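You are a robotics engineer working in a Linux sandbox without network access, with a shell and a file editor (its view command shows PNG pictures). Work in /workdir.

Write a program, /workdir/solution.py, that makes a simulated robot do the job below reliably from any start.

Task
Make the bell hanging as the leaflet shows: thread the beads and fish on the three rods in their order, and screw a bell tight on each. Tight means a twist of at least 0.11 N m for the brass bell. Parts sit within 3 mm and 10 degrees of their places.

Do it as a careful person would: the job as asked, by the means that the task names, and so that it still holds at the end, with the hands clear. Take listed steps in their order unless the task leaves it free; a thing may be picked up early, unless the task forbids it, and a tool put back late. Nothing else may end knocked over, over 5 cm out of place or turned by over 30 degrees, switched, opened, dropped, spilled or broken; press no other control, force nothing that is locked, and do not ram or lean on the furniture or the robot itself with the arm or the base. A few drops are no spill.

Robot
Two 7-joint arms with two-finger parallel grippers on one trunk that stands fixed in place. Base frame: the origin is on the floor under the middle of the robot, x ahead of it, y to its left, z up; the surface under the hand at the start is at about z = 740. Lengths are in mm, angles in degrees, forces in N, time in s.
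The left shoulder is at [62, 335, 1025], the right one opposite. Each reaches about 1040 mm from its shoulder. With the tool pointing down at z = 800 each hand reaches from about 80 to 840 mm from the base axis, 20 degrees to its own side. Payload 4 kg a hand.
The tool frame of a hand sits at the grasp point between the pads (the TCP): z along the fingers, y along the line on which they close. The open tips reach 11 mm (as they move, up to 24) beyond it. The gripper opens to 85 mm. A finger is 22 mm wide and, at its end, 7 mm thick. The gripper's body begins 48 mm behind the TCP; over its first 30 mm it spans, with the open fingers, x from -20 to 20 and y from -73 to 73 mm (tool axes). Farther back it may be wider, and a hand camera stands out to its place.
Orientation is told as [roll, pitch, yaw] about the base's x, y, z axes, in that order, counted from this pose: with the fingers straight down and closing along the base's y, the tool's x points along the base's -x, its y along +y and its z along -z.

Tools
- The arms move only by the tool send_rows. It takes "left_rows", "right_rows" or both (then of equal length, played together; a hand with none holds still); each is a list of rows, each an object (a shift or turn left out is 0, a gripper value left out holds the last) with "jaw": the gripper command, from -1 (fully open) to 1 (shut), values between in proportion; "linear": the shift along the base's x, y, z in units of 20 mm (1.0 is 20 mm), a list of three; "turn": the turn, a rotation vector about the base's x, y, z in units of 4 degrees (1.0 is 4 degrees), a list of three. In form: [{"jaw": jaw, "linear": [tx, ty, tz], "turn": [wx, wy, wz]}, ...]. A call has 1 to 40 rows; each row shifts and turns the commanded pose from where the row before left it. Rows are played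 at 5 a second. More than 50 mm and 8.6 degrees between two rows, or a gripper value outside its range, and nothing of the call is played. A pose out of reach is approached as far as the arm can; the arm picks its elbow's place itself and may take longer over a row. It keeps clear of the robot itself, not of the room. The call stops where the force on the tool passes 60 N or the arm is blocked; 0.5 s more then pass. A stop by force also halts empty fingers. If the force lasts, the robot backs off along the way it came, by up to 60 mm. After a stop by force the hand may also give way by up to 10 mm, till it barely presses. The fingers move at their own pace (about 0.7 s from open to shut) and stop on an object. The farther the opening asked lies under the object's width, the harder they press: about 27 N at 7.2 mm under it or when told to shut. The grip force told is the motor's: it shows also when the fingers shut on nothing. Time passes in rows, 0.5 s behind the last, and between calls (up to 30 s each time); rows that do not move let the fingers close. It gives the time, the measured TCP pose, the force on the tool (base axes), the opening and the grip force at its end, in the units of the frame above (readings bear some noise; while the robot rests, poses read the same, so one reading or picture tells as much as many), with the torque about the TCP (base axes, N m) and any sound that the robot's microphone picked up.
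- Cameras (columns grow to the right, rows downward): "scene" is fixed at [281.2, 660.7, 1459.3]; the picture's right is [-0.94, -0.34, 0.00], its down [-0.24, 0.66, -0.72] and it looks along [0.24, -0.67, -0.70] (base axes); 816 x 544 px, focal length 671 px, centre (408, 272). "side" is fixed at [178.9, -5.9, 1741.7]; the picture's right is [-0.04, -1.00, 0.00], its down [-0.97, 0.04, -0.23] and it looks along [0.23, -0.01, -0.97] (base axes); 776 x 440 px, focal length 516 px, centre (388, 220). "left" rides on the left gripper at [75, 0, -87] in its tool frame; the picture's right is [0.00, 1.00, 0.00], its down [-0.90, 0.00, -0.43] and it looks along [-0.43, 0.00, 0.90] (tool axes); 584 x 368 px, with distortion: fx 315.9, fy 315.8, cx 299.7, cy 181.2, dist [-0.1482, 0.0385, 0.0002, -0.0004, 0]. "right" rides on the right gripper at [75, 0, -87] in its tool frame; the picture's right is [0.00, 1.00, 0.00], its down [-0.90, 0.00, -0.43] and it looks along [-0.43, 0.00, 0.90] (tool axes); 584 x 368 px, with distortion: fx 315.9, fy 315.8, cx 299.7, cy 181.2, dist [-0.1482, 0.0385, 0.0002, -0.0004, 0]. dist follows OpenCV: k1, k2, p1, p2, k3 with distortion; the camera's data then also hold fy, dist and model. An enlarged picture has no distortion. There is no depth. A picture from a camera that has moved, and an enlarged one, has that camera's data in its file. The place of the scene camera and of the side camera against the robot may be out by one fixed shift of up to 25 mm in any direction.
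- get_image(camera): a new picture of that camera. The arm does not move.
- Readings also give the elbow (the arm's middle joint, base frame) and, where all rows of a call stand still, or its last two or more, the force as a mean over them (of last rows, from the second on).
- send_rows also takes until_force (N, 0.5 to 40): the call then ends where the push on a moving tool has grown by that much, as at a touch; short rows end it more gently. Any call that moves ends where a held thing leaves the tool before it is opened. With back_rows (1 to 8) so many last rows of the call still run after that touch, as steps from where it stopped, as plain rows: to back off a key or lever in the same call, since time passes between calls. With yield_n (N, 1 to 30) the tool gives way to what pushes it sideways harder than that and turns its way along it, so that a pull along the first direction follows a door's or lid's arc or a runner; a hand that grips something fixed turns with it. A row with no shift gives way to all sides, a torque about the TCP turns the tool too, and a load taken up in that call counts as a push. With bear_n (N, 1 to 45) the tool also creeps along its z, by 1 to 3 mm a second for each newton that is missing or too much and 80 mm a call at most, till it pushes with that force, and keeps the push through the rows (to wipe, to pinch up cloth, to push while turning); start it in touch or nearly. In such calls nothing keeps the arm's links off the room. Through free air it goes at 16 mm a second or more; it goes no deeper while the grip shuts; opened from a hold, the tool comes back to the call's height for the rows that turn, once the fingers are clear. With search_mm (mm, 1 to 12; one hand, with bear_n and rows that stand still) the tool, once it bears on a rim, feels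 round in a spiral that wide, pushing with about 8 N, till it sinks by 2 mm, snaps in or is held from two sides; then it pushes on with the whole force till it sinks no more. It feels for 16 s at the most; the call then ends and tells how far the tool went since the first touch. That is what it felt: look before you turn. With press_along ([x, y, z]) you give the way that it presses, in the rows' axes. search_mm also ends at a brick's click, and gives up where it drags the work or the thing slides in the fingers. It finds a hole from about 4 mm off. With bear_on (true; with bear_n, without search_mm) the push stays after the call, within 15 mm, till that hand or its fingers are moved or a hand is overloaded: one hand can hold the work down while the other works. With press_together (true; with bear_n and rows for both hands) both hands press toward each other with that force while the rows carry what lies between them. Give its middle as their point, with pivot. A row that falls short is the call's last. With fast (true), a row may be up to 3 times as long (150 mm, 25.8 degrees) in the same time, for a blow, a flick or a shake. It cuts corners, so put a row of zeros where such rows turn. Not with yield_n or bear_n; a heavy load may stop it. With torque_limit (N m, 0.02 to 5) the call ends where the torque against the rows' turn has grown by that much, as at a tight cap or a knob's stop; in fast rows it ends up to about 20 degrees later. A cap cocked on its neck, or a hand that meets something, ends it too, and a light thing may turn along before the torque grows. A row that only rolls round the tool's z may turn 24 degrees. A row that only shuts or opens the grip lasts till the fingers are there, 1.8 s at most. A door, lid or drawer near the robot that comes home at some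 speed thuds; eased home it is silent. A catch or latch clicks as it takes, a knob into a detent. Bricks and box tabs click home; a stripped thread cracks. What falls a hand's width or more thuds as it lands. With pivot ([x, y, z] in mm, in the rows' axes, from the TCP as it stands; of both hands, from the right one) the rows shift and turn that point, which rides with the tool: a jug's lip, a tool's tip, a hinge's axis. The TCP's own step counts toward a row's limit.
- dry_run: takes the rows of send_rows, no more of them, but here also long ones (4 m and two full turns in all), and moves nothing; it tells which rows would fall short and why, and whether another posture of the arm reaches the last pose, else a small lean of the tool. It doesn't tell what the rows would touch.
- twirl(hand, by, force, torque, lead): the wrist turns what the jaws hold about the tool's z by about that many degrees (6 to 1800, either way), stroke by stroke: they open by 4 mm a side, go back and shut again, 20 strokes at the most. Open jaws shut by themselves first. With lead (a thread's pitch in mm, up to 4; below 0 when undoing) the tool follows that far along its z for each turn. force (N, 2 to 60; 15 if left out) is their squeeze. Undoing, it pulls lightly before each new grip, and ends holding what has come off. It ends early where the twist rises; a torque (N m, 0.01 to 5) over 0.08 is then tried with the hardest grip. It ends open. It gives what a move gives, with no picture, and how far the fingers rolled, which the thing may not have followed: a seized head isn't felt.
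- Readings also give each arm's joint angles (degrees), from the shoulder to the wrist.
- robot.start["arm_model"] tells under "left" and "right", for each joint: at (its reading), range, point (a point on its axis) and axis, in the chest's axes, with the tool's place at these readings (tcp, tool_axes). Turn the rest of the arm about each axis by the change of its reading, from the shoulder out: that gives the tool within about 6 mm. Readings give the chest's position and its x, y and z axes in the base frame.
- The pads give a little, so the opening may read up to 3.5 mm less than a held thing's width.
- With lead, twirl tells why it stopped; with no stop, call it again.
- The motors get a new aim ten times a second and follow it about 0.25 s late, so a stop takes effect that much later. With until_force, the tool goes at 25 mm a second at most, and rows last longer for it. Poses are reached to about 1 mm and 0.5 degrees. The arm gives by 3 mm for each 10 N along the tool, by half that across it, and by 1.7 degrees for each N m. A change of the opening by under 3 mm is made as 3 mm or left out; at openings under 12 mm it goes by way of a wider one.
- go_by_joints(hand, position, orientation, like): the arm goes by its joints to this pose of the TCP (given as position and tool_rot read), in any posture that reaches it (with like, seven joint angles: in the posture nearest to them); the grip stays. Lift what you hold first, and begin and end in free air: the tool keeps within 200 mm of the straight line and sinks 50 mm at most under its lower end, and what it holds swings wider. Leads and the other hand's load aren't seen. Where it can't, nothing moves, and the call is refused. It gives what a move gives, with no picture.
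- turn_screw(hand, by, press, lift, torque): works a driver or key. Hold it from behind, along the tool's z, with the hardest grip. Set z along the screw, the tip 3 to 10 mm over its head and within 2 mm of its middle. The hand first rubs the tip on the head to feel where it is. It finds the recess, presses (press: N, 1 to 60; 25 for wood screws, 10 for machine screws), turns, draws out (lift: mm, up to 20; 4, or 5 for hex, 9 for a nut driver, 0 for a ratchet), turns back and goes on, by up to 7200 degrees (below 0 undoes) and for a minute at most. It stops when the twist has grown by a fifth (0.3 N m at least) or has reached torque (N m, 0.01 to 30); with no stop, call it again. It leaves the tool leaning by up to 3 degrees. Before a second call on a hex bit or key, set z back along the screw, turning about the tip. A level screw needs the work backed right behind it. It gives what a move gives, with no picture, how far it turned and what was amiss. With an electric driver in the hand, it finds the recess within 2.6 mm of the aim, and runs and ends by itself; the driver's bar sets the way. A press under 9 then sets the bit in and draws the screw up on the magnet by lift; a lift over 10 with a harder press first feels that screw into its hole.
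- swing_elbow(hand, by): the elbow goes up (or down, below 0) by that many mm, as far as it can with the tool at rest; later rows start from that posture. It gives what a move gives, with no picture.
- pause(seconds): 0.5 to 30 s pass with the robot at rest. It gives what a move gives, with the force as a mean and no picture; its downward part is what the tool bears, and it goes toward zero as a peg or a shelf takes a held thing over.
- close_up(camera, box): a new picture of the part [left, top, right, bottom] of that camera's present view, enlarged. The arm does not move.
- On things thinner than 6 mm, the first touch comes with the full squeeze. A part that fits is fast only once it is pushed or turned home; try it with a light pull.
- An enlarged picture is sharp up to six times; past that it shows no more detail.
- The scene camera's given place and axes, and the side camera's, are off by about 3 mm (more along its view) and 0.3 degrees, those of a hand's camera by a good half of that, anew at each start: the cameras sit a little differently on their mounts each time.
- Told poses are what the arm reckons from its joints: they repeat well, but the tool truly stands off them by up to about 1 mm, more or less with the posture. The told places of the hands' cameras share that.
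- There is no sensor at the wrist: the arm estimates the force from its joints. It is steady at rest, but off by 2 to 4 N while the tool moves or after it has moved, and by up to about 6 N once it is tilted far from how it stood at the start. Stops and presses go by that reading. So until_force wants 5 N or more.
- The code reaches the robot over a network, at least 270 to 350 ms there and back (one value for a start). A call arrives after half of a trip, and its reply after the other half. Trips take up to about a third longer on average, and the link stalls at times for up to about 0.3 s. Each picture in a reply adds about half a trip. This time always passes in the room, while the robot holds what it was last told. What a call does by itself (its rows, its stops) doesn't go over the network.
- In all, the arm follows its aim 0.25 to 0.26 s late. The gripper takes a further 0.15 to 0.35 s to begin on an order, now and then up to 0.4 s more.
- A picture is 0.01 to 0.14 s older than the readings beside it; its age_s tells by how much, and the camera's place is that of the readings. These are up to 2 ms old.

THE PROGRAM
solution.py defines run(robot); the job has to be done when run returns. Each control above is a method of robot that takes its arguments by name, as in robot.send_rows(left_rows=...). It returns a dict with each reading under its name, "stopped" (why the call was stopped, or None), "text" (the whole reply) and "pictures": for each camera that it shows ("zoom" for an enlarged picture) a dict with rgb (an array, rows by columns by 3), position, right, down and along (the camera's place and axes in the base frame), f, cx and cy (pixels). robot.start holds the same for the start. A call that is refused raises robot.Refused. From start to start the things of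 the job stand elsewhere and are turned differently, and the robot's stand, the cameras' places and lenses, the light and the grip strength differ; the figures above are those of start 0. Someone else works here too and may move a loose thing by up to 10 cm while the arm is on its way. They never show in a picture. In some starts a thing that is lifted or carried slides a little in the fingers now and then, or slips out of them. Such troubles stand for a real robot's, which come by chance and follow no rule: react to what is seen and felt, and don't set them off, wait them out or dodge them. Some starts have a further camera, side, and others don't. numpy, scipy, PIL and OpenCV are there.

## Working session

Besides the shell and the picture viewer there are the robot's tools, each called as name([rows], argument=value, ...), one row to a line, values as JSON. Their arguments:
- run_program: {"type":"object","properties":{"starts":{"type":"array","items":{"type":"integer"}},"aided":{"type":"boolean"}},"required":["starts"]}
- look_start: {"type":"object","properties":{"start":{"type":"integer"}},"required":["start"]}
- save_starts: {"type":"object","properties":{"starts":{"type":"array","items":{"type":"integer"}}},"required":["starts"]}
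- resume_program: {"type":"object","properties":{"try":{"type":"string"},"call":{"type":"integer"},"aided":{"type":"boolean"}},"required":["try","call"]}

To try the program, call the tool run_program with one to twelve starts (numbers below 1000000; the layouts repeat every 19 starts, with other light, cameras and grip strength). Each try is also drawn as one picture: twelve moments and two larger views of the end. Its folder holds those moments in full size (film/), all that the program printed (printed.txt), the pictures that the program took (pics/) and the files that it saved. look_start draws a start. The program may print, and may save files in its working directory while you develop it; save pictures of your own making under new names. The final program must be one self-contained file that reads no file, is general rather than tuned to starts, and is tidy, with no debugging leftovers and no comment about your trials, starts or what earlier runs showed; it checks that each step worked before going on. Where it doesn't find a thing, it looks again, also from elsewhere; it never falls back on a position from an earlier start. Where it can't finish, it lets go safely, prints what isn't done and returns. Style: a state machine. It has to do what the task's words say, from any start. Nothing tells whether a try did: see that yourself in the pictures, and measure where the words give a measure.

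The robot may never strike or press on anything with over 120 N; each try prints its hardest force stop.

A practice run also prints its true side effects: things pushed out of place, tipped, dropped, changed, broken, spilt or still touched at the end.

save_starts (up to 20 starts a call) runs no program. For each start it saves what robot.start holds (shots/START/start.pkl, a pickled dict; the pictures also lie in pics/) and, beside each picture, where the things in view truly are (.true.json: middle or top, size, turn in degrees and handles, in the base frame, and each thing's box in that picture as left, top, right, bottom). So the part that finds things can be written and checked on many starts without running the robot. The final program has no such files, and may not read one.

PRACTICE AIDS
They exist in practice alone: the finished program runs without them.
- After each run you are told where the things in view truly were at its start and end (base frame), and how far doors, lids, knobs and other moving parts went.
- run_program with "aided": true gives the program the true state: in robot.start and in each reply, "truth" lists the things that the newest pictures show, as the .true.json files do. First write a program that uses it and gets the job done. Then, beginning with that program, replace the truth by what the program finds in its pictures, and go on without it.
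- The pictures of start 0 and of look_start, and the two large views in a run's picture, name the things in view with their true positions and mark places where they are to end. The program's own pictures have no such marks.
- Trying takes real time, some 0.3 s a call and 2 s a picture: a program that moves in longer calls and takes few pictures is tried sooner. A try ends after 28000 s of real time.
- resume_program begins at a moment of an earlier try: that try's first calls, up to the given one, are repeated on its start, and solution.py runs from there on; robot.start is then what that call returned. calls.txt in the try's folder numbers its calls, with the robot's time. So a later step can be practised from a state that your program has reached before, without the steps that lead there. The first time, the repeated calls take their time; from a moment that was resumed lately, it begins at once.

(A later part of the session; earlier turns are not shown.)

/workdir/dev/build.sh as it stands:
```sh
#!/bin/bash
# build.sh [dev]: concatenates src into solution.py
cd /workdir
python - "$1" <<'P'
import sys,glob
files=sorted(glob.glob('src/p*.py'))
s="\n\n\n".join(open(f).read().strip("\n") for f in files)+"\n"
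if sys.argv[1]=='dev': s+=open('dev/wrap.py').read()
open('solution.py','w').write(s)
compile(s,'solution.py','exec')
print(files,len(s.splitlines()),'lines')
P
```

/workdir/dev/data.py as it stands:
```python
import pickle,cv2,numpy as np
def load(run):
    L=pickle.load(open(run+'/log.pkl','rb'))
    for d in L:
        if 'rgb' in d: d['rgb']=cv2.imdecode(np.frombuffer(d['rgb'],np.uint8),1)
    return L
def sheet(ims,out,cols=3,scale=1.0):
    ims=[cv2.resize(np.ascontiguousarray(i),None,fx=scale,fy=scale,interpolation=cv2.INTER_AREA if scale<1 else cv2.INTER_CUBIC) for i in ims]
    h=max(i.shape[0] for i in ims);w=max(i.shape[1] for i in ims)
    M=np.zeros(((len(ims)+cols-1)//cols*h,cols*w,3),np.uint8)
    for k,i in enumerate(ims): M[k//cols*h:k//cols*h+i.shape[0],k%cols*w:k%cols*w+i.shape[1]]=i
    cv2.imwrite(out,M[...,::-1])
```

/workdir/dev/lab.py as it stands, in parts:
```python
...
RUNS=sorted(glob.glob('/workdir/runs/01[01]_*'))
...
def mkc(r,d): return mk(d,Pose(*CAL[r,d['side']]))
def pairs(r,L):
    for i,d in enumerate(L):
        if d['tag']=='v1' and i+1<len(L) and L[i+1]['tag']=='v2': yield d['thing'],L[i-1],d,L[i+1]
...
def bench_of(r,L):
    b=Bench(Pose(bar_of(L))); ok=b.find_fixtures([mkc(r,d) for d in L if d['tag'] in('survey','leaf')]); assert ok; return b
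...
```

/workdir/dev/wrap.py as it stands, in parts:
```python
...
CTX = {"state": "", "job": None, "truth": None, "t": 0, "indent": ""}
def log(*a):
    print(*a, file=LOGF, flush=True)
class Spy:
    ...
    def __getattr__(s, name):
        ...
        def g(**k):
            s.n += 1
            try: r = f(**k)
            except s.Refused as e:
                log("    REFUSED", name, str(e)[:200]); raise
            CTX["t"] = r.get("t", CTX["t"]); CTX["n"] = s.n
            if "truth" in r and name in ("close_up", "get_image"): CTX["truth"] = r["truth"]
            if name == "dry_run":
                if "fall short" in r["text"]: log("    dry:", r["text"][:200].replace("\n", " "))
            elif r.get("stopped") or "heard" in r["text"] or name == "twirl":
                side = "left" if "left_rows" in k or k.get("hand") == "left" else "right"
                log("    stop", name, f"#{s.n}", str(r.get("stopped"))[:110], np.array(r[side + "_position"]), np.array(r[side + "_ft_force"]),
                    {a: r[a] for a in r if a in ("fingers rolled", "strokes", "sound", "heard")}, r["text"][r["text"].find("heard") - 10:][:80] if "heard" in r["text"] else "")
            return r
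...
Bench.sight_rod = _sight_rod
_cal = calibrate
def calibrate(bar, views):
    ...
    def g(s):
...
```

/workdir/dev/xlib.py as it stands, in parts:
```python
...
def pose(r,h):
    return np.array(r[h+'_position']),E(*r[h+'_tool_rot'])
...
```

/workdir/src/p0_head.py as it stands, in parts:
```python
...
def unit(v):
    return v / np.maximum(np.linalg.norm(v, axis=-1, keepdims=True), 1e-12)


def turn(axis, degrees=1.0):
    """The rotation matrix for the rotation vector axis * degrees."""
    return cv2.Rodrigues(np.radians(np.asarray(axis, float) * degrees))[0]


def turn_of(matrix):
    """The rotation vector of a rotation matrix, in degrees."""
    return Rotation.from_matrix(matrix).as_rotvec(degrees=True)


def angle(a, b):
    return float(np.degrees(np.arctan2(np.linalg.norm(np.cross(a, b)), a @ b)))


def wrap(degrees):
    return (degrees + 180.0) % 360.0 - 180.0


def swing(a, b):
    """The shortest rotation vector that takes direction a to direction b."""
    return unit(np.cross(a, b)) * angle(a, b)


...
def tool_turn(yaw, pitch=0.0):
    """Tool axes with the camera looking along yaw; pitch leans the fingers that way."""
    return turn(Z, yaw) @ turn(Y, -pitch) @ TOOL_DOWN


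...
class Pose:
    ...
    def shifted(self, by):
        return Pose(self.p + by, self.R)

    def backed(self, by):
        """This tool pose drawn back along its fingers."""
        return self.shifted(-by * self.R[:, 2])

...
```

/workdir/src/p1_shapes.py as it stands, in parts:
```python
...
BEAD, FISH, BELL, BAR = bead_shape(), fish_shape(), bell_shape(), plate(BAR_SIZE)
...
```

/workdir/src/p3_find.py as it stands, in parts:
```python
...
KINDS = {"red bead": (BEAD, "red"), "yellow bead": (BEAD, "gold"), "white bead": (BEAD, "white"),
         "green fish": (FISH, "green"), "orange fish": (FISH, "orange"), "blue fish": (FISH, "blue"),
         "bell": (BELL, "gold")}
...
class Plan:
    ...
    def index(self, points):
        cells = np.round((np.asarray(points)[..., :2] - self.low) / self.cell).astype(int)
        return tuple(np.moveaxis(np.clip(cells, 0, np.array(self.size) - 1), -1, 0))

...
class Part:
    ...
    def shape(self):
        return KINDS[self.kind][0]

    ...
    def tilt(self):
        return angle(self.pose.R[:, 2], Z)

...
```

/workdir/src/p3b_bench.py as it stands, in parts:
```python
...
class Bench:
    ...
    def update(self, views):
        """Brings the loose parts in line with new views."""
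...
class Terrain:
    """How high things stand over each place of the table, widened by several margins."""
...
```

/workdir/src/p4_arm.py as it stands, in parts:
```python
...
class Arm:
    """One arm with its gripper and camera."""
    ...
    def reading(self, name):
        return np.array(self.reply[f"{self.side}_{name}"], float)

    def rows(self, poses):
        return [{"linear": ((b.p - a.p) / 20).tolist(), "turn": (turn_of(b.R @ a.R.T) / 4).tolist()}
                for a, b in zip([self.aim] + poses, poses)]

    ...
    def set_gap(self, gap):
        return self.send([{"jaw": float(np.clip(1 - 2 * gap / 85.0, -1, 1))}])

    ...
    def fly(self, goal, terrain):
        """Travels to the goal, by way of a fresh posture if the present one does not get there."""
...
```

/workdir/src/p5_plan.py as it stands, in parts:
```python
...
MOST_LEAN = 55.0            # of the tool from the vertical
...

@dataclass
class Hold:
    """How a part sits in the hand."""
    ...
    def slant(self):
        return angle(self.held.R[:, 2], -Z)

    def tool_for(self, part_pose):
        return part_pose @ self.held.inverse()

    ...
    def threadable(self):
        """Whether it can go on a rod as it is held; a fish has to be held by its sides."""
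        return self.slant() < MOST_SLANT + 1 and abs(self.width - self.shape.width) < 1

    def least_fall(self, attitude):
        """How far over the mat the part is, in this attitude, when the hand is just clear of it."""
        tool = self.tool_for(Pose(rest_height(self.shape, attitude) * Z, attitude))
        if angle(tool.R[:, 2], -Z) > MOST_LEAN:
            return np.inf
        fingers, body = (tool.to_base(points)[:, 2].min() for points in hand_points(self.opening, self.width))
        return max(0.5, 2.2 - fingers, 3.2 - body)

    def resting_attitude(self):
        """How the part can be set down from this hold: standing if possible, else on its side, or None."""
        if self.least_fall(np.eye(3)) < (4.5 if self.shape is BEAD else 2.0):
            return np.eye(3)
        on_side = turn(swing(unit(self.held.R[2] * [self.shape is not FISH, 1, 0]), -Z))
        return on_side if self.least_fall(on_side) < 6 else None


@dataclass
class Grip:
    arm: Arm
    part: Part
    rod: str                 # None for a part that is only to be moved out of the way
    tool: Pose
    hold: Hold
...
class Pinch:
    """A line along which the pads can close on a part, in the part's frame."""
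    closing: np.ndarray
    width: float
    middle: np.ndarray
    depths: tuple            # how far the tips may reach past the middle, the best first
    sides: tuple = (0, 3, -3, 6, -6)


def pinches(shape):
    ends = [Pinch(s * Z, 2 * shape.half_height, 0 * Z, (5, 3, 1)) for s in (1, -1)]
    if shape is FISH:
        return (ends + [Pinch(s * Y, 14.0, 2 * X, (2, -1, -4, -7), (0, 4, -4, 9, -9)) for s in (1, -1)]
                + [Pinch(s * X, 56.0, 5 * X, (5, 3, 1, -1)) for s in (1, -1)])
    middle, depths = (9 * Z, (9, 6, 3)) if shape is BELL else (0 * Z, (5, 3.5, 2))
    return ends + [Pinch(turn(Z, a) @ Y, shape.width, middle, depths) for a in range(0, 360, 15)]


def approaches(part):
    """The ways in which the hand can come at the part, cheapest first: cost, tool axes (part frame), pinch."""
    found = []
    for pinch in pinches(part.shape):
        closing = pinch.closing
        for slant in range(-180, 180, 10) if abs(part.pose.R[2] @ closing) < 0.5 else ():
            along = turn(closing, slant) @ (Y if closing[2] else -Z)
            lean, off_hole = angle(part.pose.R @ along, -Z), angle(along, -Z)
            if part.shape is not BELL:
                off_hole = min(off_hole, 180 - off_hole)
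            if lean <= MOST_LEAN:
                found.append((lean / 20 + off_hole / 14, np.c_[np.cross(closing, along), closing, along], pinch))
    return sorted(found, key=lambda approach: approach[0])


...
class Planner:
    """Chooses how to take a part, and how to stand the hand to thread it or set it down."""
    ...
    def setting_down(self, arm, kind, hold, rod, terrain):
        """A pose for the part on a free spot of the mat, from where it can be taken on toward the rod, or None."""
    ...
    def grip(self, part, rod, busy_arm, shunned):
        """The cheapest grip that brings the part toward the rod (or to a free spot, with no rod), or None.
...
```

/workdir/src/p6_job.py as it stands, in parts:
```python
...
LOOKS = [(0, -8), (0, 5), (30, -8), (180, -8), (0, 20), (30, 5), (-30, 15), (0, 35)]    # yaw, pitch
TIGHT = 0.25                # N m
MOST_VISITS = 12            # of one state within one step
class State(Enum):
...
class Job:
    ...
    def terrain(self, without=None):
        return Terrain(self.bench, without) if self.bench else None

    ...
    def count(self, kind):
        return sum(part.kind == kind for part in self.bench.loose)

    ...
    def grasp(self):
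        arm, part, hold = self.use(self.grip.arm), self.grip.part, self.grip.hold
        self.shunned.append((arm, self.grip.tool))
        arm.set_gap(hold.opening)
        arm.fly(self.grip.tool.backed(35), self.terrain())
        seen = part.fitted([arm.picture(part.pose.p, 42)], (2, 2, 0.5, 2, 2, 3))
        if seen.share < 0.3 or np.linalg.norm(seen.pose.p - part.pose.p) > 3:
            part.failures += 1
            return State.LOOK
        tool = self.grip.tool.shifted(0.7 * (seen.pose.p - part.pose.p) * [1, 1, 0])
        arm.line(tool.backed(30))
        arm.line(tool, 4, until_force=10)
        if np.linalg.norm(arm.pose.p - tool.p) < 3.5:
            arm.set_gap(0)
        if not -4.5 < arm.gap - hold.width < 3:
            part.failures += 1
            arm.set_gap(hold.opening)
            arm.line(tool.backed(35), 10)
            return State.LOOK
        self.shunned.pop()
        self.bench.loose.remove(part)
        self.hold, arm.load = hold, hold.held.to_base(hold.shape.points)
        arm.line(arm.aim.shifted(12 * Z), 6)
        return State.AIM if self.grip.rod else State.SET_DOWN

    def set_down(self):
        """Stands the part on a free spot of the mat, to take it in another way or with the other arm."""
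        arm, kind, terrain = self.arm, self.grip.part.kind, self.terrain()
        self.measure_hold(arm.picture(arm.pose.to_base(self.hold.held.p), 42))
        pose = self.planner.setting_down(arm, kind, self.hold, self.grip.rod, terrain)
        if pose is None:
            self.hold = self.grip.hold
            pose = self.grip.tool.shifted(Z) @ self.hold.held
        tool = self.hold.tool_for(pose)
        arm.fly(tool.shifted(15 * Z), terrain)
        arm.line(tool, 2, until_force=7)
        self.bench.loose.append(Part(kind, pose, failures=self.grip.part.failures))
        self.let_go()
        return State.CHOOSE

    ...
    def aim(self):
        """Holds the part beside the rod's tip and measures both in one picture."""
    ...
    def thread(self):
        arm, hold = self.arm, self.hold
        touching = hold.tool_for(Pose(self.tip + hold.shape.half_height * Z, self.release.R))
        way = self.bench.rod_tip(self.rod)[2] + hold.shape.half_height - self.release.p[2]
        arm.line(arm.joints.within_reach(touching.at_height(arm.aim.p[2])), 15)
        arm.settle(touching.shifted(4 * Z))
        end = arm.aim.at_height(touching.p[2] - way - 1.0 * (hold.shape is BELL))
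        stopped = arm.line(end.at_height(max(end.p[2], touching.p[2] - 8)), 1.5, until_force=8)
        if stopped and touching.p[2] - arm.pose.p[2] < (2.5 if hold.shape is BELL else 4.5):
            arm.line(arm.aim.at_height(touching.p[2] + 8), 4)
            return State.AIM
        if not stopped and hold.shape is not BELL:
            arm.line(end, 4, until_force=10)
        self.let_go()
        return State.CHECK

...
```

View /workdir/view/a.png

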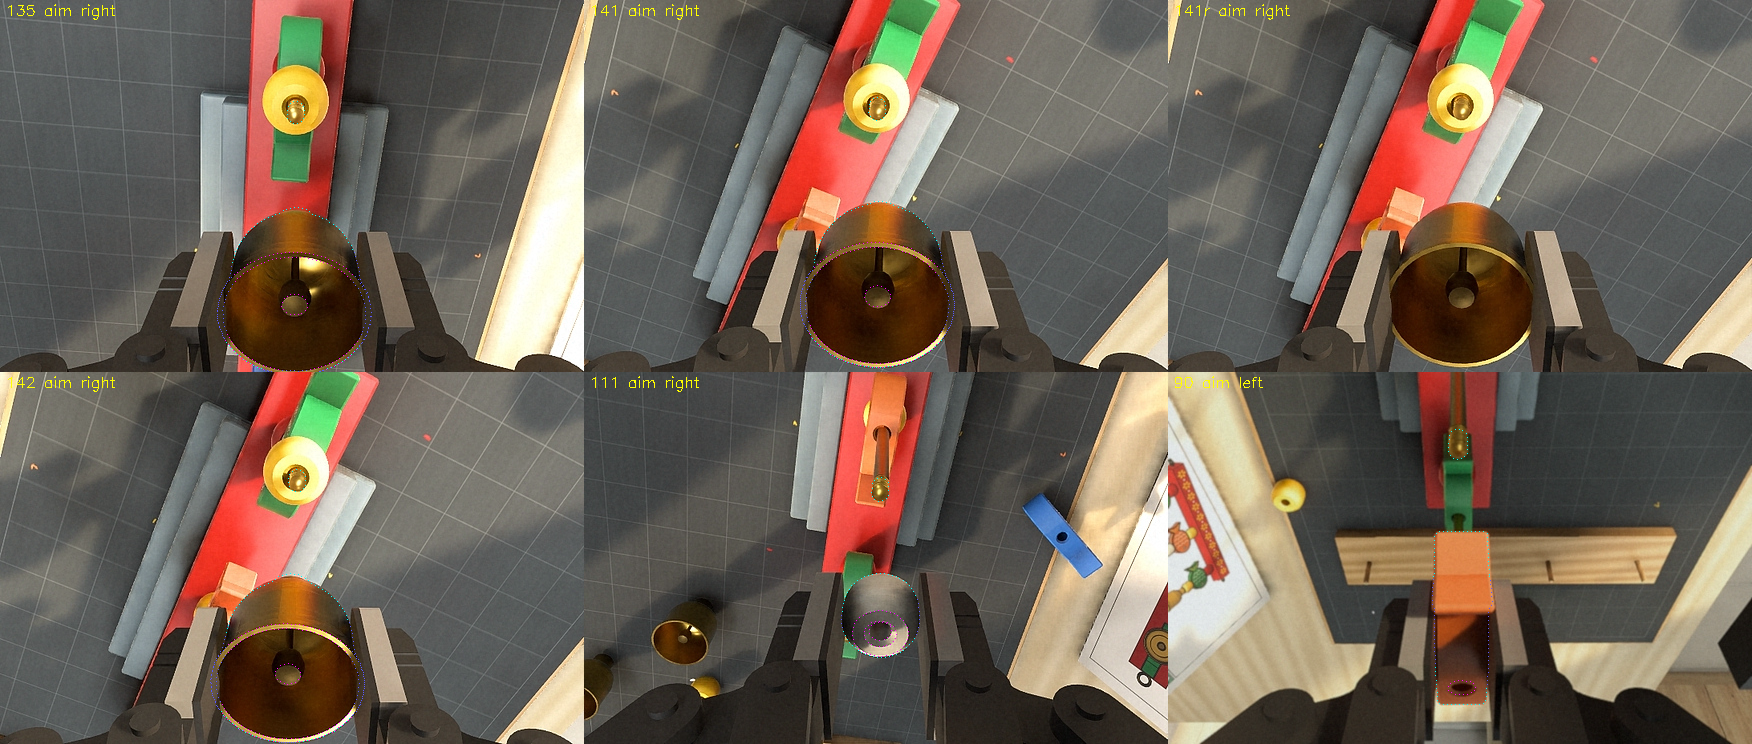

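```bash
cd /workdir && cat > dev/ed.py <<'E'
def sub(f,*pairs):
    f='/workdir/'+f; s=open(f).read()
    for a,b in zip(pairs[::2],pairs[1::2]):
        assert s.count(a)==1,(f,s.count(a),a)
        s=s.replace(a,b)
    open(f,'w').write(s)
def cut(f,start,end,new):
    f='/workdir/'+f; s=open(f).read(); i=s.index(start); j=s.index(end,i) if end else len(s)
    open(f,'w').write(s[:i]+new+s[j:])
E
python - <<'E'
import sys; sys.path.insert(0,'dev')
from ed import *
cut('src/p5_plan.py','    def resting_attitude(self):','@dataclass\nclass Grip','''    def resting_attitude(self):
        """How the part can be set down from this hold, or None.

        If possible it stands, or leans so little that it rights itself; else it lies on its side.
        """
        excess = max(0.0, self.slant() - MOST_LEAN + 0.1)
        toward_upright = turn(unit(np.cross(-self.held.R[2], Z)), excess)
        if excess < (5 if self.shape is BELL else 18) and self.least_fall(toward_upright) < 5:
            return toward_upright
        on_side = turn(swing(unit(self.held.R[2] * [self.shape is not FISH, 1, 0]), -Z))
        return on_side if self.least_fall(on_side) < 6 else None


''')
sub('src/p5_plan.py',
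"    sides: tuple = (0, 3, -3, 6, -6)\n","    sides: tuple = (0, 3, -3, 6, -6)\n    least_slant: float = 0.0\n",
"Pinch(s * X, 56.0, 5 * X, (5, 3, 1, -1))","Pinch(s * X, 56.0, 5 * X, (5, 3, 2, 1, 0), (0,), 65)",
"            if lean <= MOST_LEAN:","            if lean <= MOST_LEAN and off_hole >= pinch.least_slant:")
sub('src/p6_job.py',
"TIGHT = 0.25 ","NUDGES = [(0, 0), (-1.2, 0), (1.2, 0), (0, 1.2), (0, -1.2), (-2.2, 0), (2.2, 0)]       # tool x, y\nTIGHT = 0.25 ",
"        self.shunned.append((arm, self.grip.tool))\n        arm.set_gap(hold.opening)\n        arm.fly(self.grip.tool.backed(35), self.terrain())\n",
"        self.shunned.append((arm, self.grip.tool))\n        arm.set_gap(hold.opening)\n        arm.fly(self.grip.tool.backed(35), self.terrain())\n",
"            part.failures += 1\n            return State.LOOK\n        tool =","            self.shunned.pop()\n            return State.LOOK\n        tool =",
"        touching = hold.tool_for(Pose(self.tip + hold.shape.half_height * Z, self.release.R))\n",
"""        touching = hold.tool_for(Pose(self.tip + hold.shape.half_height * Z, self.release.R))
        nudge = NUDGES[(self.visits[State.THREAD] - 1) % len(NUDGES)]
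        touching = touching.shifted(touching.R[:, :2] @ nudge * [1, 1, 0])
""",
"        self.bench.loose.append(Part(kind, pose, failures=self.grip.part.failures))\n",
"        self.bench.loose.append(Part(kind, pose, failures=self.grip.part.failures))\n")
s=open('dev/wrap.py').read()
s=s.replace("_cal = calibrate","""_settle, _line = Arm.settle, Arm.line
def _settle2(s, pose):
    n = CTX["n"]; r = _settle(s, pose); CTX["target"] = pose
    log("    settle calls", CTX["n"] - n, "err(tool)", (s.pose.p - pose.p) @ pose.R, "aim", (s.aim.p - pose.p) @ pose.R, "turn", turn_of(pose.R.T @ s.pose.R)); return r
def _line2(s, pose, step=25.0, **o):
    r = _line(s, pose, step, **o)
    if o and CTX["state"] == "thread":
        t = CTX["target"]; d = s.pose.p - t.p
        log("    descent", "STOP" if r else "ok", f"depth {-d[2] - 4:.1f} lat(tool)", (d * [1, 1, 0]) @ t.R[:, :2], "F", s.reading("ft_force"))
    return r
Arm.settle, Arm.line = _settle2, _line2
_cal = calibrate""")
s=s.replace('''elif r.get("stopped") or''','''elif r.get("stopped") and not (CTX["state"] == "thread" and "as was asked" in r["stopped"]) or''')
open('dev/wrap.py','w').write(s)
E
cat > /tmp/t7.py <<'E'
exec(open('/workdir/dev/lab.py').read())
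class FakeRobot:
    def __init__(s,k): s.start=pickle.load(open(f'/workdir/shots/{k}/start.pkl','rb'))
r=[r for r in RUNS if int(r.split('start')[-1])%19==12][0]
L=load(r); b=bench_of(r,L); b.update([mkc(r,d) for d in L if d['tag']=='survey'])
rb=FakeRobot(12); arms=[Arm(rb,s) for s in('left','right')]
for a in arms: a.pose=Pose(np.array([360,480.*a.sign,1080]),tool_turn(90*a.sign))
P=Planner(b,arms)
p=[p for p in b.loose if p.shape is FISH and p.tilt()>60][0]
for i in range(4):
    t0=time.time(); g=P.grip(p,'left',arms[0],[])
    print(p.pose.p,round(p.tilt()),f'{g.arm.side} cost {g.cost:.1f} lean {angle(g.tool.R[:,2],-Z):.0f} slant {g.hold.slant():.0f} held {g.hold.held.p.round()} w {g.hold.width:.0f} cam_up {g.tool.R[2,0]:.2f}',time.time()-t0)
    if g.hold.threadable(): break
    b.loose.remove(p); sd=P.setting_down(g.arm,p.kind,g.hold,'left',Terrain(b)); 
    print('  ->',sd.p,angle(sd.R[:,2],Z),'lean',angle(g.hold.tool_for(sd).R[:,2],-Z),time.time()-t0)
    p=Part(p.kind,sd); b.loose.append(p)
E
python /tmp/t7.py
```

```text
[223.7  -83.36 750.31] 94 left cost 25.7 lean 4 slant 90 held [-0.  0. 19.] w 29 cam_up 0.02 1.972978115081787
  -> [331.    49.   757.03] 90.0 lean 9.999999999999996 3.4999449253082275
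[331.    49.   757.03] 90 left cost 16.7 lean 20 slant 70 held [-0.  5. 17.] w 56 cam_up -0.34 0.5657358169555664
  -> [ 511.   -182.    764.14] 15.1 lean 54.89999999999999 1.2946970462799072
[ 511.   -182.    764.14] 15 right cost 2.8 lean 15 slant 0 held [ 2.  0. 23.] w 14 cam_up 0.00 0.4299812316894531
```

```bash
cd /workdir && dev/build.sh dev
```

```text
['src/p0_head.py', 'src/p1_shapes.py', 'src/p2_vision.py', 'src/p3_find.py', 'src/p3b_bench.py', 'src/p4_arm.py', 'src/p5_plan.py', 'src/p6_job.py'] 1921 lines
```

run_program(starts=[39,41,48,50,54,43], aided=true)

```text
start 39: the program ran to its end; ended at 1585 s after 617 calls; force stops 0; side effects: none; picture: runs/013_start39/film.png
truly, at the start (base frame, mm): red barrel bead middle [570.0, -195.0, 756.0], turned -90.0 degrees; green fish middle [586.0, -79.0, 762.0], turned -150.0 degrees; yellow barrel bead middle [625.0, 72.0, 756.0], turned -69.0 degrees; yellow barrel bead middle [630.0, -205.0, 756.0], turned -90.0 degrees; orange fish middle [689.0, 222.0, 772.0], turned -13.0 degrees; white barrel bead middle [573.0, -157.0, 756.0], turned -26.0 degrees; blue fish middle [563.0, 77.0, 762.0], turned 118.0 degrees; red barrel bead middle [565.0, 137.0, 756.0], turned 31.0 degrees; red barrel bead middle [524.0, -74.0, 756.0], turned 141.0 degrees; green fish middle [503.0, 199.0, 762.0], turned 114.0 degrees; yellow barrel bead middle [682.0, 361.0, 751.0], turned 150.0 degrees; brass bell middle [672.0, -167.0, 768.0], turned 85.0 degrees; brass bell middle [554.0, -239.0, 768.0], turned -177.0 degrees; brass bell middle [829.0, -12.0, 768.0], turned -83.0 degrees; bell peg strip middle [665.0, -280.0, 757.0], turned -90.0 degrees; fish peg strip middle [665.0, 210.0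, 763.0], turned -90.0 degrees
truly, at the end (base frame, mm): red barrel bead middle [700.0, -71.0, 785.0], turned -131.0 degrees; green fish middle [701.0, 103.0, 808.0], turned -90.0 degrees; yellow barrel bead middle [700.0, 18.0, 785.0], turned -50.0 degrees; yellow barrel bead middle [701.0, 108.0, 831.0], turned -94.0 degrees; orange fish middle [700.0, 13.0, 808.0], turned -89.0 degrees; white barrel bead middle [700.0, 18.0, 831.0], turned -33.0 degrees; blue fish middle [699.0, 13.0, 854.0], turned -92.0 degrees; red barrel bead middle [700.0, 108.0, 785.0], turned 41.0 degrees; red barrel bead middle [700.0, 18.0, 877.0], turned 141.0 degrees; green fish middle [700.0, -78.0, 808.0], turned -90.0 degrees; yellow barrel bead middle [700.0, -71.0, 831.0], turned 77.0 degrees; brass bell middle [700.0, -72.0, 860.0], turned 52.0 degrees; brass bell middle [700.0, 18.0, 906.0], turned -129.0 degrees; brass bell middle [700.0, 108.0, 860.0], turned -118.0 degrees
t=1585 4:choose>search 4:search>choose 6:grasp>look 6:look>search 6:search>choose 11:aim>set_down

start 41: the program ran to its end; ended at 1463 s after 639 calls; force stops 0; side effects: none; picture: runs/013_start41/film.png
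truly, at the start (base frame, mm): red barrel bead middle [301.0, -174.0, 756.0], turned 10.0 degrees; green fish middle [504.0, 282.0, 762.0], turned -124.0 degrees; yellow barrel bead middle [337.0, 36.0, 756.0], turned -72.0 degrees; yellow barrel bead middle [424.0, -182.0, 756.0], turned 28.0 degrees; orange fish middle [325.0, 376.0, 747.0], turned -20.0 degrees; white barrel bead middle [368.0, -134.0, 756.0], turned 103.0 degrees; blue fish middle [316.0, 190.0, 772.0], turned -164.0 degrees; red barrel bead middle [377.0, 388.0, 748.0], turned 156.0 degrees; red barrel bead middle [267.0, -215.0, 756.0], turned -109.0 degrees; green fish middle [535.0, -6.0, 762.0], turned -147.0 degrees; yellow barrel bead middle [554.0, 138.0, 756.0], turned 135.0 degrees; brass bell middle [335.0, -241.0, 768.0], turned -118.0 degrees; brass bell middle [425.0, -230.0, 764.0], turned -177.0 degrees; brass bell middle [343.0, -58.0, 768.0], turned -171.0 degrees; bell peg strip middle [415.0, -280.0, 757.0], turned -90.0 degrees; hanging bar middle [450.0, 10.0, 825.0], turned -90.0 degrees
truly, at the end (base frame, mm): red barrel bead middle [451.0, -79.0, 785.0], turned -3.0 degrees; green fish middle [451.0, -85.0, 808.0], turned -89.0 degrees; yellow barrel bead middle [450.0, 11.0, 785.0], turned -76.0 degrees; yellow barrel bead middle [451.0, -79.0, 831.0], turned 32.0 degrees; orange fish middle [450.0, 5.0, 808.0], turned -94.0 degrees; white barrel bead middle [450.0, 11.0, 831.0], turned 93.0 degrees; blue fish middle [451.0, 5.0, 854.0], turned -90.0 degrees; red barrel bead middle [450.0, 101.0, 785.0], turned 149.0 degrees; red barrel bead middle [450.0, 11.0, 877.0], turned -103.0 degrees; green fish middle [450.0, 95.0, 808.0], turned -90.0 degrees; yellow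 barrel bead middle [450.0, 101.0, 831.0], turned 144.0 degrees; brass bell middle [451.0, -79.0, 860.0], turned -145.0 degrees; brass bell middle [450.0, 11.0, 906.0], turned 177.0 degrees; brass bell middle [450.0, 101.0, 860.0], turned 171.0 degrees; bell peg strip middle [415.0, -280.0, 757.0], turned -90.0 degrees; fish peg strip middle [415.0, 210.0, 763.0], turned -90.0 degrees
t=1463 4:aim>set_down 4:thread>aim 8:thread>aim 12:grasp>look 13:aim>set_down 13:thread>aim 13:thread>aim

start 48: the program ran to its end; ended at 847 s after 399 calls; force stops 0; side effects: none; picture: runs/013_start48/film.png
truly, at the start (base frame, mm): red barrel bead middle [485.0, 27.0, 756.0], turned 96.0 degrees; green fish middle [370.0, 444.0, 762.0], turned 86.0 degrees; yellow barrel bead middle [381.0, 182.0, 756.0], turned 78.0 degrees; yellow barrel bead middle [529.0, -45.0, 756.0], turned -145.0 degrees; orange fish middle [313.0, 117.0, 747.0], turned 146.0 degrees; white barrel bead middle [476.0, -15.0, 756.0], turned 86.0 degrees; blue fish middle [367.0, 354.0, 765.0], turned 42.0 degrees; red barrel bead middle [434.0, 212.0, 756.0], turned 93.0 degrees; red barrel bead middle [403.0, -192.0, 748.0], turned 112.0 degrees; green fish middle [478.0, 288.0, 762.0], turned 42.0 degrees; yellow barrel bead middle [350.0, 256.0, 756.0], turned 0.0 degrees; brass bell middle [428.0, 27.0, 768.0], turned 153.0 degrees; brass bell middle [515.0, -130.0, 778.0], turned -90.0 degrees; brass bell middle [562.0, -79.0, 764.0], turned 20.0 degrees; fish peg strip middle [515.0, 360.0, 763.0], turned -90.0 degrees; hanging bar middle [550.0, 160.0, 825.0], turned -90.0 degrees
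truly, at the end (base frame, mm): red barrel bead middle [550.0, 69.0, 785.0], turned 106.0 degrees; green fish middle [550.0, 63.0, 808.0], turned -90.0 degrees; yellow barrel bead middle [550.0, 159.0, 785.0], turned 65.0 degrees; yellow barrel bead middle [550.0, 249.0, 831.0], turned -138.0 degrees; orange fish middle [550.0, 153.0, 808.0], turned -91.0 degrees; white barrel bead middle [549.0, 159.0, 831.0], turned 93.0 degrees; blue fish middle [367.0, 354.0, 765.0], turned 42.0 degrees; red barrel bead middle [549.0, 249.0, 785.0], turned 109.0 degrees; red barrel bead middle [403.0, -192.0, 748.0], turned 112.0 degrees; green fish middle [549.0, 243.0, 808.0], turned -90.0 degrees; yellow barrel bead middle [350.0, 256.0, 756.0], turned 0.0 degrees; brass bell middle [428.0, 27.0, 768.0], turned 153.0 degrees; brass bell middle [515.0, -130.0, 778.0], turned -90.0 degrees; brass bell middle [562.0, -79.0, 764.0], turned 20.0 degrees; fish peg strip middle [515.0, 360.0, 763.0], turned -90.0 degrees
Not done: the yellow bead on the right rod.
Not done: the blue fish on the middle rod.
Not done: the red bead on the middle rod.
Not done: the bell on the left rod.
Not done: the bell on the right rod.
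Not done: the bell on the middle rod.
t=847 4:aim>set_down 8:choose>search 8:search>choose 8:choose>search 8:search>choose 8:choose>search 8:search>choose 8:choose>search 8:search>choose 8:choose>search 8:search>choose 8:choose>search 8:search>choose 8:choose>search 8:search>choose 8:choose>search 8:search>choose 8:choose>search 8:search>choose 8:choose>search 8:search>choose 8:choose>search 8:search>choose 8:choose>search 8:search>choose

start 50: the program ran to its end; ended at 1371 s after 589 calls; force stops 0; side effects: none; picture: runs/013_start50/film.png
truly, at the start (base frame, mm): red barrel bead middle [320.0, -195.0, 756.0], turned -90.0 degrees; green fish middle [229.0, -87.0, 751.0], turned -27.0 degrees; yellow barrel bead middle [575.0, 242.0, 756.0], turned 92.0 degrees; yellow barrel bead middle [333.0, -127.0, 756.0], turned -7.0 degrees; orange fish middle [345.0, 330.0, 762.0], turned 2.0 degrees; white barrel bead middle [423.0, -159.0, 756.0], turned -147.0 degrees; blue fish middle [353.0, -86.0, 762.0], turned -176.0 degrees; red barrel bead middle [253.0, 28.0, 756.0], turned -75.0 degrees; red barrel bead middle [311.0, -29.0, 756.0], turned -21.0 degrees; green fish middle [518.0, -84.0, 762.0], turned -84.0 degrees; yellow barrel bead middle [564.0, -17.0, 756.0], turned 30.0 degrees; brass bell middle [307.0, -298.0, 768.0], turned 41.0 degrees; brass bell middle [369.0, -178.0, 768.0], turned 75.0 degrees; brass bell middle [549.0, -282.0, 768.0], turned -19.0 degrees; hanging bar middle [450.0, 10.0, 825.0], turned -90.0 degrees; bar holder middle [450.0, 10.0, 758.0], turned -90.0 degrees
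truly, at the end (base frame, mm): red barrel bead middle [450.0, -78.0, 785.0], turned -72.0 degrees; green fish middle [450.0, -84.0, 808.0], turned -90.0 degrees; yellow barrel bead middle [450.0, 102.0, 831.0], turned 21.0 degrees; yellow barrel bead middle [450.0, -78.0, 831.0], turned 3.0 degrees; orange fish middle [450.0, 6.0, 808.0], turned -90.0 degrees; white barrel bead middle [449.0, 12.0, 831.0], turned -137.0 degrees; blue fish middle [449.0, 6.0, 854.0], turned -91.0 degrees; red barrel bead middle [449.0, 12.0, 877.0], turned -59.0 degrees; red barrel bead middle [450.0, 102.0, 785.0], turned -11.0 degrees; green fish middle [450.0, 96.0, 808.0], turned -78.0 degrees; yellow barrel bead middle [450.0, 12.0, 785.0], turned 43.0 degrees; brass bell middle [450.0, 12.0, 906.0], turned 9.0 degrees; brass bell middle [449.0, 102.0, 860.0], turned 65.0 degrees; brass bell middle [450.0, -78.0, 860.0], turned -4.0 degrees; bell peg strip middle [415.0, -280.0, 757.0], turned -90.0 degrees; fish peg strip middle [415.0, 210.0, 763.0], turned -90.0 degrees
t=1371 5:aim>set_down 5:aim>set_down

start 54: the program ran to its end; ended at 1645 s after 957 calls; force stops 0; side effects: none; picture: runs/013_start54/film.png
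truly, at the start (base frame, mm): red barrel bead middle [333.0, -179.0, 756.0], turned -65.0 degrees; green fish middle [565.0, 260.0, 762.0], turned -162.0 degrees; yellow barrel bead middle [339.0, 278.0, 756.0], turned -117.0 degrees; yellow barrel bead middle [376.0, -179.0, 756.0], turned 84.0 degrees; orange fish middle [563.0, 71.0, 762.0], turned -145.0 degrees; white barrel bead middle [400.0, -136.0, 756.0], turned -15.0 degrees; blue fish middle [343.0, 92.0, 762.0], turned -146.0 degrees; red barrel bead middle [568.0, 374.0, 750.0], turned -14.0 degrees; red barrel bead middle [276.0, -232.0, 756.0], turned -12.0 degrees; green fish middle [335.0, 3.0, 762.0], turned 132.0 degrees; yellow barrel bead middle [534.0, -3.0, 756.0], turned -61.0 degrees; brass bell middle [325.0, -275.0, 778.0], turned 35.0 degrees; brass bell middle [415.0, -280.0, 778.0], turned -90.0 degrees; brass bell middle [348.0, -84.0, 768.0], turned -112.0 degrees; hanging bar middle [450.0, 10.0, 825.0], turned -90.0 degrees; bar holder middle [450.0, 10.0, 758.0], turned -90.0 degrees
truly, at the end (base frame, mm): red barrel bead middle [451.0, 107.0, 785.0], turned -56.0 degrees; green fish middle [451.0, -79.0, 808.0], turned -90.0 degrees; yellow barrel bead middle [450.0, 107.0, 831.0], turned -108.0 degrees; yellow barrel bead middle [451.0, -73.0, 831.0], turned 91.0 degrees; orange fish middle [451.0, 11.0, 808.0], turned -90.0 degrees; white barrel bead middle [451.0, 17.0, 831.0], turned -21.0 degrees; blue fish middle [450.0, 11.0, 854.0], turned -91.0 degrees; red barrel bead middle [451.0, 17.0, 877.0], turned -102.0 degrees; red barrel bead middle [450.0, -73.0, 785.0], turned -6.0 degrees; green fish middle [450.0, 101.0, 808.0], turned -91.0 degrees; yellow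 barrel bead middle [451.0, 17.0, 785.0], turned -38.0 degrees; brass bell middle [325.0, -275.0, 778.0], turned 35.0 degrees; brass bell middle [331.0, 1.0, 768.0], turned -29.0 degrees; brass bell middle [450.0, 107.0, 860.0], turned -134.0 degrees; bell peg strip middle [415.0, -280.0, 757.0], turned -90.0 degrees; fish peg strip middle [415.0, 210.0, 763.0], turned -90.0 degrees
Not done: the bell on the right rod.
Not done: the bell on the middle rod.
t=1644 3:aim>set_down 3:aim>set_down 3:aim>set_down 4:search>choose 9:aim>set_down 9:aim>set_down 9:aim>set_down 9:aim>set_down 9:aim>set_down 9:aim>set_down 9:thread>aim 9:aim>set_down 9:aim>set_down 9:aim>set_down 9:aim>set_down 10:aim>set_down 12:thread>aim 12:thread>aim 12:thread>aim 12:thread>aim 12:thread>aim 12:thread>aim 12:thread>aim 12:thread>aim 12:thread>aim 12:thread>aim 12:thread>aim 12:thr

start 43: the program ran to its end; ended at 1356 s after 576 calls; force stops 0; side effects: none; picture: runs/013_start43/film.png
truly, at the start (base frame, mm): red barrel bead middle [310.0, -100.0, 756.0], turned -29.0 degrees; green fish middle [467.0, 314.0, 762.0], turned -172.0 degrees; yellow barrel bead middle [297.0, 326.0, 756.0], turned 95.0 degrees; yellow barrel bead middle [435.0, -128.0, 756.0], turned 57.0 degrees; orange fish middle [481.0, 408.0, 760.0], turned 45.0 degrees; white barrel bead middle [335.0, -167.0, 756.0], turned -152.0 degrees; blue fish middle [263.0, 74.0, 762.0], turned 95.0 degrees; red barrel bead middle [354.0, 142.0, 756.0], turned -3.0 degrees; red barrel bead middle [560.0, 100.0, 756.0], turned -28.0 degrees; green fish middle [567.0, 152.0, 762.0], turned -149.0 degrees; yellow barrel bead middle [272.0, 203.0, 756.0], turned 50.0 degrees; brass bell middle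 [358.0, -221.0, 778.0], turned -108.0 degrees; brass bell middle [381.0, -65.0, 768.0], turned -122.0 degrees; brass bell middle [273.0, -257.0, 768.0], turned -4.0 degrees; bell peg strip middle [415.0, -230.0, 757.0], turned -90.0 degrees; fish peg strip middle [415.0, 260.0, 763.0], turned -90.0 degrees
truly, at the end (base frame, mm): red barrel bead middle [451.0, -31.0, 785.0], turned -10.0 degrees; green fish middle [451.0, -37.0, 808.0], turned -89.0 degrees; yellow barrel bead middle [451.0, -32.0, 831.0], turned 106.0 degrees; yellow barrel bead middle [450.0, 59.0, 785.0], turned 70.0 degrees; orange fish middle [450.0, 53.0, 808.0], turned -82.0 degrees; white barrel bead middle [450.0, 59.0, 831.0], turned -143.0 degrees; blue fish middle [450.0, 53.0, 854.0], turned -90.0 degrees; red barrel bead middle [450.0, 148.0, 785.0], turned 23.0 degrees; red barrel bead middle [450.0, 59.0, 877.0], turned -51.0 degrees; green fish middle [449.0, 143.0, 808.0], turned -90.0 degrees; yellow barrel bead middle [450.0, 148.0, 831.0], turned 44.0 degrees; brass bell middle [450.0, -32.0, 860.0], turned -132.0 degrees; brass bell middle [450.0, 148.0, 860.0], turned -133.0 degrees; brass bell middle [450.0, 58.0, 906.0], turned 44.0 degrees; fish peg strip middle [415.0, 260.0, 763.0], turned -90.0 degrees; bell peg strip middle [415.0, -230.0, 757.0], turned -90.0 degrees
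t=1356 3:thread>aim 13:grasp>look 13:look>search 13:search>choose
```

```bash
cd /workdir && ls -la --time-style=full-iso runs/013_*/log.txt | cut -c30-; cat > dev/bias.py <<'E'
exec(open('/workdir/dev/lab.py').read())
for r in sys.argv[1:]:
    L=pickle.load(open(r+'/log.pkl','rb')); rows={}
    for d in L:
        if d['tag']!='aim' or not d['fits'] or d.get('tip') is None or not d['truth']: continue
        k,p,R=d['fits'][0]; sh=KINDS[k][0]; c=p+(5.75*R[:,0] if sh is FISH else 0)
        T=[np.array(t['centre']) for t in d['truth'] if t['name'].split()[-1]==k.split()[-1]]
        e=min((c-t for t in T),key=np.linalg.norm)
        if np.linalg.norm(e)>6: continue
        B=[t for t in d['truth'] if t['name']=='hanging bar']
        tip=d['tip']
        beads=[np.array(t['centre']) for t in d['truth'] if 'bead' in t['name'] and np.linalg.norm((t['centre']-tip)[:2])<5 and t['centre'][2]<tip[2]]
        if B:
            b=np.array(B[0]['centre']); dy=round((tip[1]-b[1])/90)*90; x=np.mean([q[0] for q in beads]) if beads else b[0]
            y=np.mean([q[1] for q in beads]+[b[1]+dy])
        elif beads: x,y=np.mean(beads,0)[:2]
        else: continue
        er=tip-[x,y,894 if tip[2]>870 else 848]
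        ax=unit(d['tool_R'][:,0]*[1,1,0]); F=np.array([ax,np.cross(-Z,ax),Z])
        rows.setdefault((d['side'],sh.name),[]).append(np.r_[F@e,F@er,F@(e-er)])
    print(r)
    for k,v in sorted(rows.items()): v=np.array(v); print('  ',k,len(v),'held',v.mean(0)[:3].round(1),'rod',v.mean(0)[3:6].round(1),'rel',v.mean(0)[6:].round(1),'sd',v.std(0)[6:].round(1))
E
python dev/bias.py runs/012_start0 runs/013_*; grep -h -A1 settle runs/013_start41/log.txt | grep -v '^--' | cut -c1-130 | head -40
```

```text
3 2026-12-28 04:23:17.322290690 +0000 runs/013_start39/log.txt
4 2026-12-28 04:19:46.671974936 +0000 runs/013_start41/log.txt
7 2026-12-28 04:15:42.451127772 +0000 runs/013_start43/log.txt
6 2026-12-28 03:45:32.995209033 +0000 runs/013_start48/log.txt
5 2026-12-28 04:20:00.357009543 +0000 runs/013_start50/log.txt
6 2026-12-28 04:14:44.421763821 +0000 runs/013_start54/log.txt
runs/012_start0
   ('left', 'bead') 4 held [1.2 0.4 0.1] rod [1.3 0.2 0.4] rel [-0.   0.2 -0.3] sd [0.3 0.2 0.5]
   ('left', 'fish') 6 held [ 0.   0.3 -0.7] rod [1.3 1.1 0.3] rel [-1.3 -0.8 -1. ] sd [1.3 0.3 0.9]
   ('right', 'bead') 3 held [1.8 0.2 0.9] rod [ 1.6 -0.6  0. ] rel [0.2 0.8 0.9] sd [0.6 0.4 0.1]
   ('right', 'bell') 13 held [ 1.  -0.8  1.5] rod [-0.1 -0.4  0.2] rel [ 1.2 -0.3  1.3] sd [0.4 0.3 0.2]
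   ('right', 'fish') 1 held [ 1.9 -0.5  2.3] rod [ 1.6 -0.3 -0.1] rel [ 0.3 -0.2  2.4] sd [0. 0. 0.]
runs/013_start39
   ('left', 'bead') 6 held [-0.5  0.   0.3] rod [-0.7 -0.4  0.3] rel [0.2 0.5 0. ] sd [0.4 0.4 0.3]
   ('left', 'bell') 2 held [-0.8 -0.4  0.8] rod [-0.7 -0.2  0.2] rel [-0.2 -0.2  0.6] sd [0.4 0.3 0. ]
   ('left', 'fish') 2 held [-0.6 -0.4  0.5] rod [-0.5  0.1  0. ] rel [-0.1 -0.5  0.5] sd [0.6 0.2 0.2]
   ('right', 'bead') 1 held [-0.6 -1.1 -0.4] rod [ 0.4 -1.5  0.2] rel [-1.   0.4 -0.6] sd [0. 0. 0.]
   ('right', 'bell') 2 held [-0.3 -1.  -0. ] rod [-0.1 -0.8  0.7] rel [-0.2 -0.2 -0.7] sd [0.  0.1 0.2]
   ('right', 'fish') 1 held [ 0.1 -0.6  0.4] rod [ 0.7 -0.7  0.3] rel [-0.6  0.1  0. ] sd [0. 0. 0.]
runs/013_start41
   ('left', 'bead') 6 held [0.7 0.1 1.2] rod [ 0.2 -0.1  0.2] rel [0.5 0.2 1.1] sd [0.3 0.4 0.5]
   ('left', 'bell') 1 held [ 1.  -0.3  1.4] rod [0.4 0.1 0.2] rel [ 0.6 -0.4  1.1] sd [0. 0. 0.]
   ('left', 'fish') 2 held [0.  0.1 1.1] rod [ 0.3 -0.1 -0.1] rel [-0.3  0.2  1.2] sd [0.1 0.1 0.2]
   ('right', 'bead') 2 held [1.7 0.5 0.9] rod [1.7 1.  0. ] rel [-0.  -0.5  0.9] sd [0.1 0.  0.2]
   ('right', 'bell') 4 held [ 2.9 -1.   1.8] rod [ 1.8 -1.2  0.2] rel [1.1 0.2 1.6] sd [0.4 0.3 0.4]
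   ('right', 'fish') 3 held [2.4 0.5 1.8] rod [ 1.7  0.9 -0.2] rel [ 0.7 -0.4  2. ] sd [0.3 0.2 0.3]
runs/013_start43
   ('left', 'bead') 7 held [-0.6  0.1  0.2] rod [-0.5  0.   0.1] rel [-0.2  0.1  0.1] sd [0.5 0.4 0.6]
   ('left', 'bell') 1 held [0.8 0.3 0.4] rod [-0.3  0.2  0.1] rel [1.1 0.1 0.3] sd [0. 0. 0.]
   ('left', 'fish') 5 held [-1.  -0.1  0. ] rod [-0.6  0.1  0. ] rel [-0.3 -0.3 -0. ] sd [0.4 0.3 0.4]
   ('right', 'bell') 2 held [-0.4  0.2  0.4] rod [-0.2  0.2  0.6] rel [-0.2 -0.1 -0.2] sd [1.  0.3 0.8]
runs/013_start48
   ('left', 'bead') 5 held [-0.2 -0.4  0.4] rod [-0.1 -0.3  0.3] rel [-0.1 -0.   0.2] sd [0.5 0.4 0.5]
   ('left', 'fish') 3 held [-0.1  0.   1. ] rod [-0.1 -0.4 -0.1] rel [0.  0.4 1.1] sd [0.1 0.2 0.6]
runs/013_start50
   ('left', 'bead') 7 held [0.6 0.5 0.7] rod [0.4 0.9 0.2] rel [ 0.2 -0.4  0.5] sd [0.2 0.4 0.4]
   ('left', 'fish') 3 held [0.3 0.7 0.6] rod [ 0.7  1.1 -0. ] rel [-0.4 -0.4  0.6] sd [0.4 0.3 0.4]
   ('right', 'bell') 3 held [ 0.4 -0.6  0.9] rod [-0.3 -0.3  0.4] rel [ 0.7 -0.3  0.6] sd [0.2 0.1 0.3]
   ('right', 'fish') 1 held [ 0.1 -1.2  0.4] rod [ 0.3 -1.9  0.2] rel [-0.2  0.6  0.2] sd [0. 0. 0.]
runs/013_start54
   ('left', 'bead') 5 held [ 0.2 -0.1  0.4] rod [-0.1  0.4  0.1] rel [ 0.3 -0.6  0.3] sd [0.5 0.4 0.5]
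   ('left', 'fish') 2 held [0.2 0.2 1.1] rod [ 0.   0.1 -0. ] rel [0.1 0.1 1.1] sd [0.  0.3 0.6]
   ('right', 'bead') 2 held [ 1.2  0.7 -0.2] rod [ 1.1  0.9 -0.1] rel [ 0.2 -0.2 -0.1] sd [0.2 0.8 0.2]
   ('right', 'bell') 13 held [ 0.5 -1.   1.4] rod [ 0.  -1.1  0.4] rel [0.4 0.  1. ] sd [0.3 0.2 0.5]
   ('right', 'fish') 15 held [1.5 0.3 1.2] rod [ 1.2  0.5 -0.1] rel [ 0.3 -0.2  1.3] sd [0.5 0.3 1. ]
    settle calls 3 err(tool) [ 0.8 -0.5  0.5] aim [ 0.4 -0.9  1.6] turn [0.1 0.1 0.2]
    descent ok depth 7.2 lat(tool) [ 0.6 -0.6] F [1.2 1.  1.2]
    settle calls 3 err(tool) [0.8 0.  0.2] aim [ 0.7 -0.1  1.7] turn [-0.   0.3  0.3]
    descent ok depth 6.5 lat(tool) [0.7 0.4] F [1.3 0.5 1. ]
    settle calls 3 err(tool) [-0.6 -0.3  0.1] aim [-0.1 -0.9  1.9] turn [-0.   0.1 -0.1]
    descent ok depth 5.3 lat(tool) [ 0.  -0.4] F [0.6 1.5 0.2]
    settle calls 3 err(tool) [-0.3 -0.1 -0.1] aim [-0.1 -0.1  0.2] turn [-0.   0.  -0.2]
    descent ok depth 8.3 lat(tool) [0.1 0.3] F [ 0.6  1.  -0.6]
    settle calls 2 err(tool) [ 0.3 -0.   0.3] aim [-0.8 -0.4  0.7] turn [ 0.  -0.3 -0.1]
    descent STOP depth 0.7 lat(tool) [0.3 0.6] F [0.8 0.2 0.6]
    settle calls 3 err(tool) [-0.3 -0.6 -0.3] aim [-0.4  0.2  0.3] turn [ 0.1  0.2 -0. ]
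    descent ok depth 8.6 lat(tool) [-0.3 -0.3] F [-0.3  1.5  0.1]
    settle calls 3 err(tool) [-0.  -0.4 -0.3] aim [-0.4  0.2  0.4] turn [-0.3  0.   0.3]
    descent ok depth 7.5 lat(tool) [-0.2 -0.2] F [0.6 1.  1.4]
    settle calls 3 err(tool) [-0.4  0.3  0.7] aim [-0.5  0.4  0.8] turn [-0.2  0.2 -0. ]
    descent ok depth 7.4 lat(tool) [0.  0.2] F [0.2 1.4 1.6]
    settle calls 3 err(tool) [-0.   0.4  0.1] aim [-0.7  0.4  1.1] turn [-0.1 -0.   0.1]
    descent ok depth 7.5 lat(tool) [-0.1  0.3] F [ 0.7  0.  -0.5]
    settle calls 2 err(tool) [ 0.1  0.3 -0.1] aim [-1.   0.1 -0.7] turn [0.  0.3 0.1]
    descent STOP depth 1.8 lat(tool) [-0.   0.6] F [ 0.4  0.5 -0.9]
    settle calls 1 err(tool) [ 0.  -0.3 -0.1] aim [0. 0. 0.] turn [ 0.2 -0.2 -0.4]
    descent ok depth 7.7 lat(tool) [-0.2 -0.8] F [0.7 2.  0.5]
    settle calls 3 err(tool) [ 0.5 -0.  -0.5] aim [-1.   0.4  0.7] turn [-0.4 -0.2 -0.1]
    descent ok depth 7.1 lat(tool) [-0.4  0.1] F [ 1.5 -1.   0. ]
    settle calls 3 err(tool) [ 0.4  0.7 -0.5] aim [-0.2 -0.8  1.6] turn [-0.2 -0.3  0.1]
    descent ok depth 5.4 lat(tool) [0.1 0.1] F [0.7 0.3 0.5]
    settle calls 3 err(tool) [-0.4 -0.4 -0.4] aim [ 0.1  0.  -0.2] turn [ 0.1 -0.2 -0.1]
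    descent ok depth 4.1 lat(tool) [0.1 0.2] F [0.7 1.5 5.5]
    settle calls 1 err(tool) [-0.3 -0.3  0.8] aim [0. 0. 0.] turn [-0.3  0.1 -0.2]
    stop twirl #498 None [450.8 100.5 883.2] [1.  1.3 0.8] {'fingers rolled': 720.0, 'strokes': 6} 
    settle calls 3 err(tool) [-0.3  0.4  0.3] aim [0.5 1.  0.8] turn [ 0.1 -0.1 -0.3]
    descent STOP depth 3.4 lat(tool) [ 0.  -0.3] F [-1.3  1.9 -0.4]
    settle calls 1 err(tool) [-0.2  0.3  0.8] aim [0. 0. 0.] turn [ 0.1 -0.  -0. ]
    stop twirl #552 None [450.6 -78.7 884.8] [ 0.4  0.7 -0.5] {'fingers rolled': 720.0, 'strokes': 5} 
    settle calls 3 err(tool) [ 0.7  0.6 -0.3] aim [-1.4 -0.6  0.2] turn [0.1 0.  0.2]
    descent STOP depth 0.8 lat(tool) [0.2 0.9] F [-0.7  0.3  0.6]
    settle calls 2 err(tool) [ 0.1 -0.1 -0. ] aim [-0.2  0.6  0. ] turn [ 0.  -0.1 -0.2]
    descent STOP depth 0.4 lat(tool) [0.8 0.3] F [ 0.   1.4 -0.8]
    settle calls 3 err(tool) [ 0.4  0.4 -0.9] aim [ 0.7  0.9 -0.4] turn [ 0.1 -0.1 -0.2]
    descent ok depth 3.7 lat(tool) [-0.6  0.7] F [-2.1  0.3  5.1]
```

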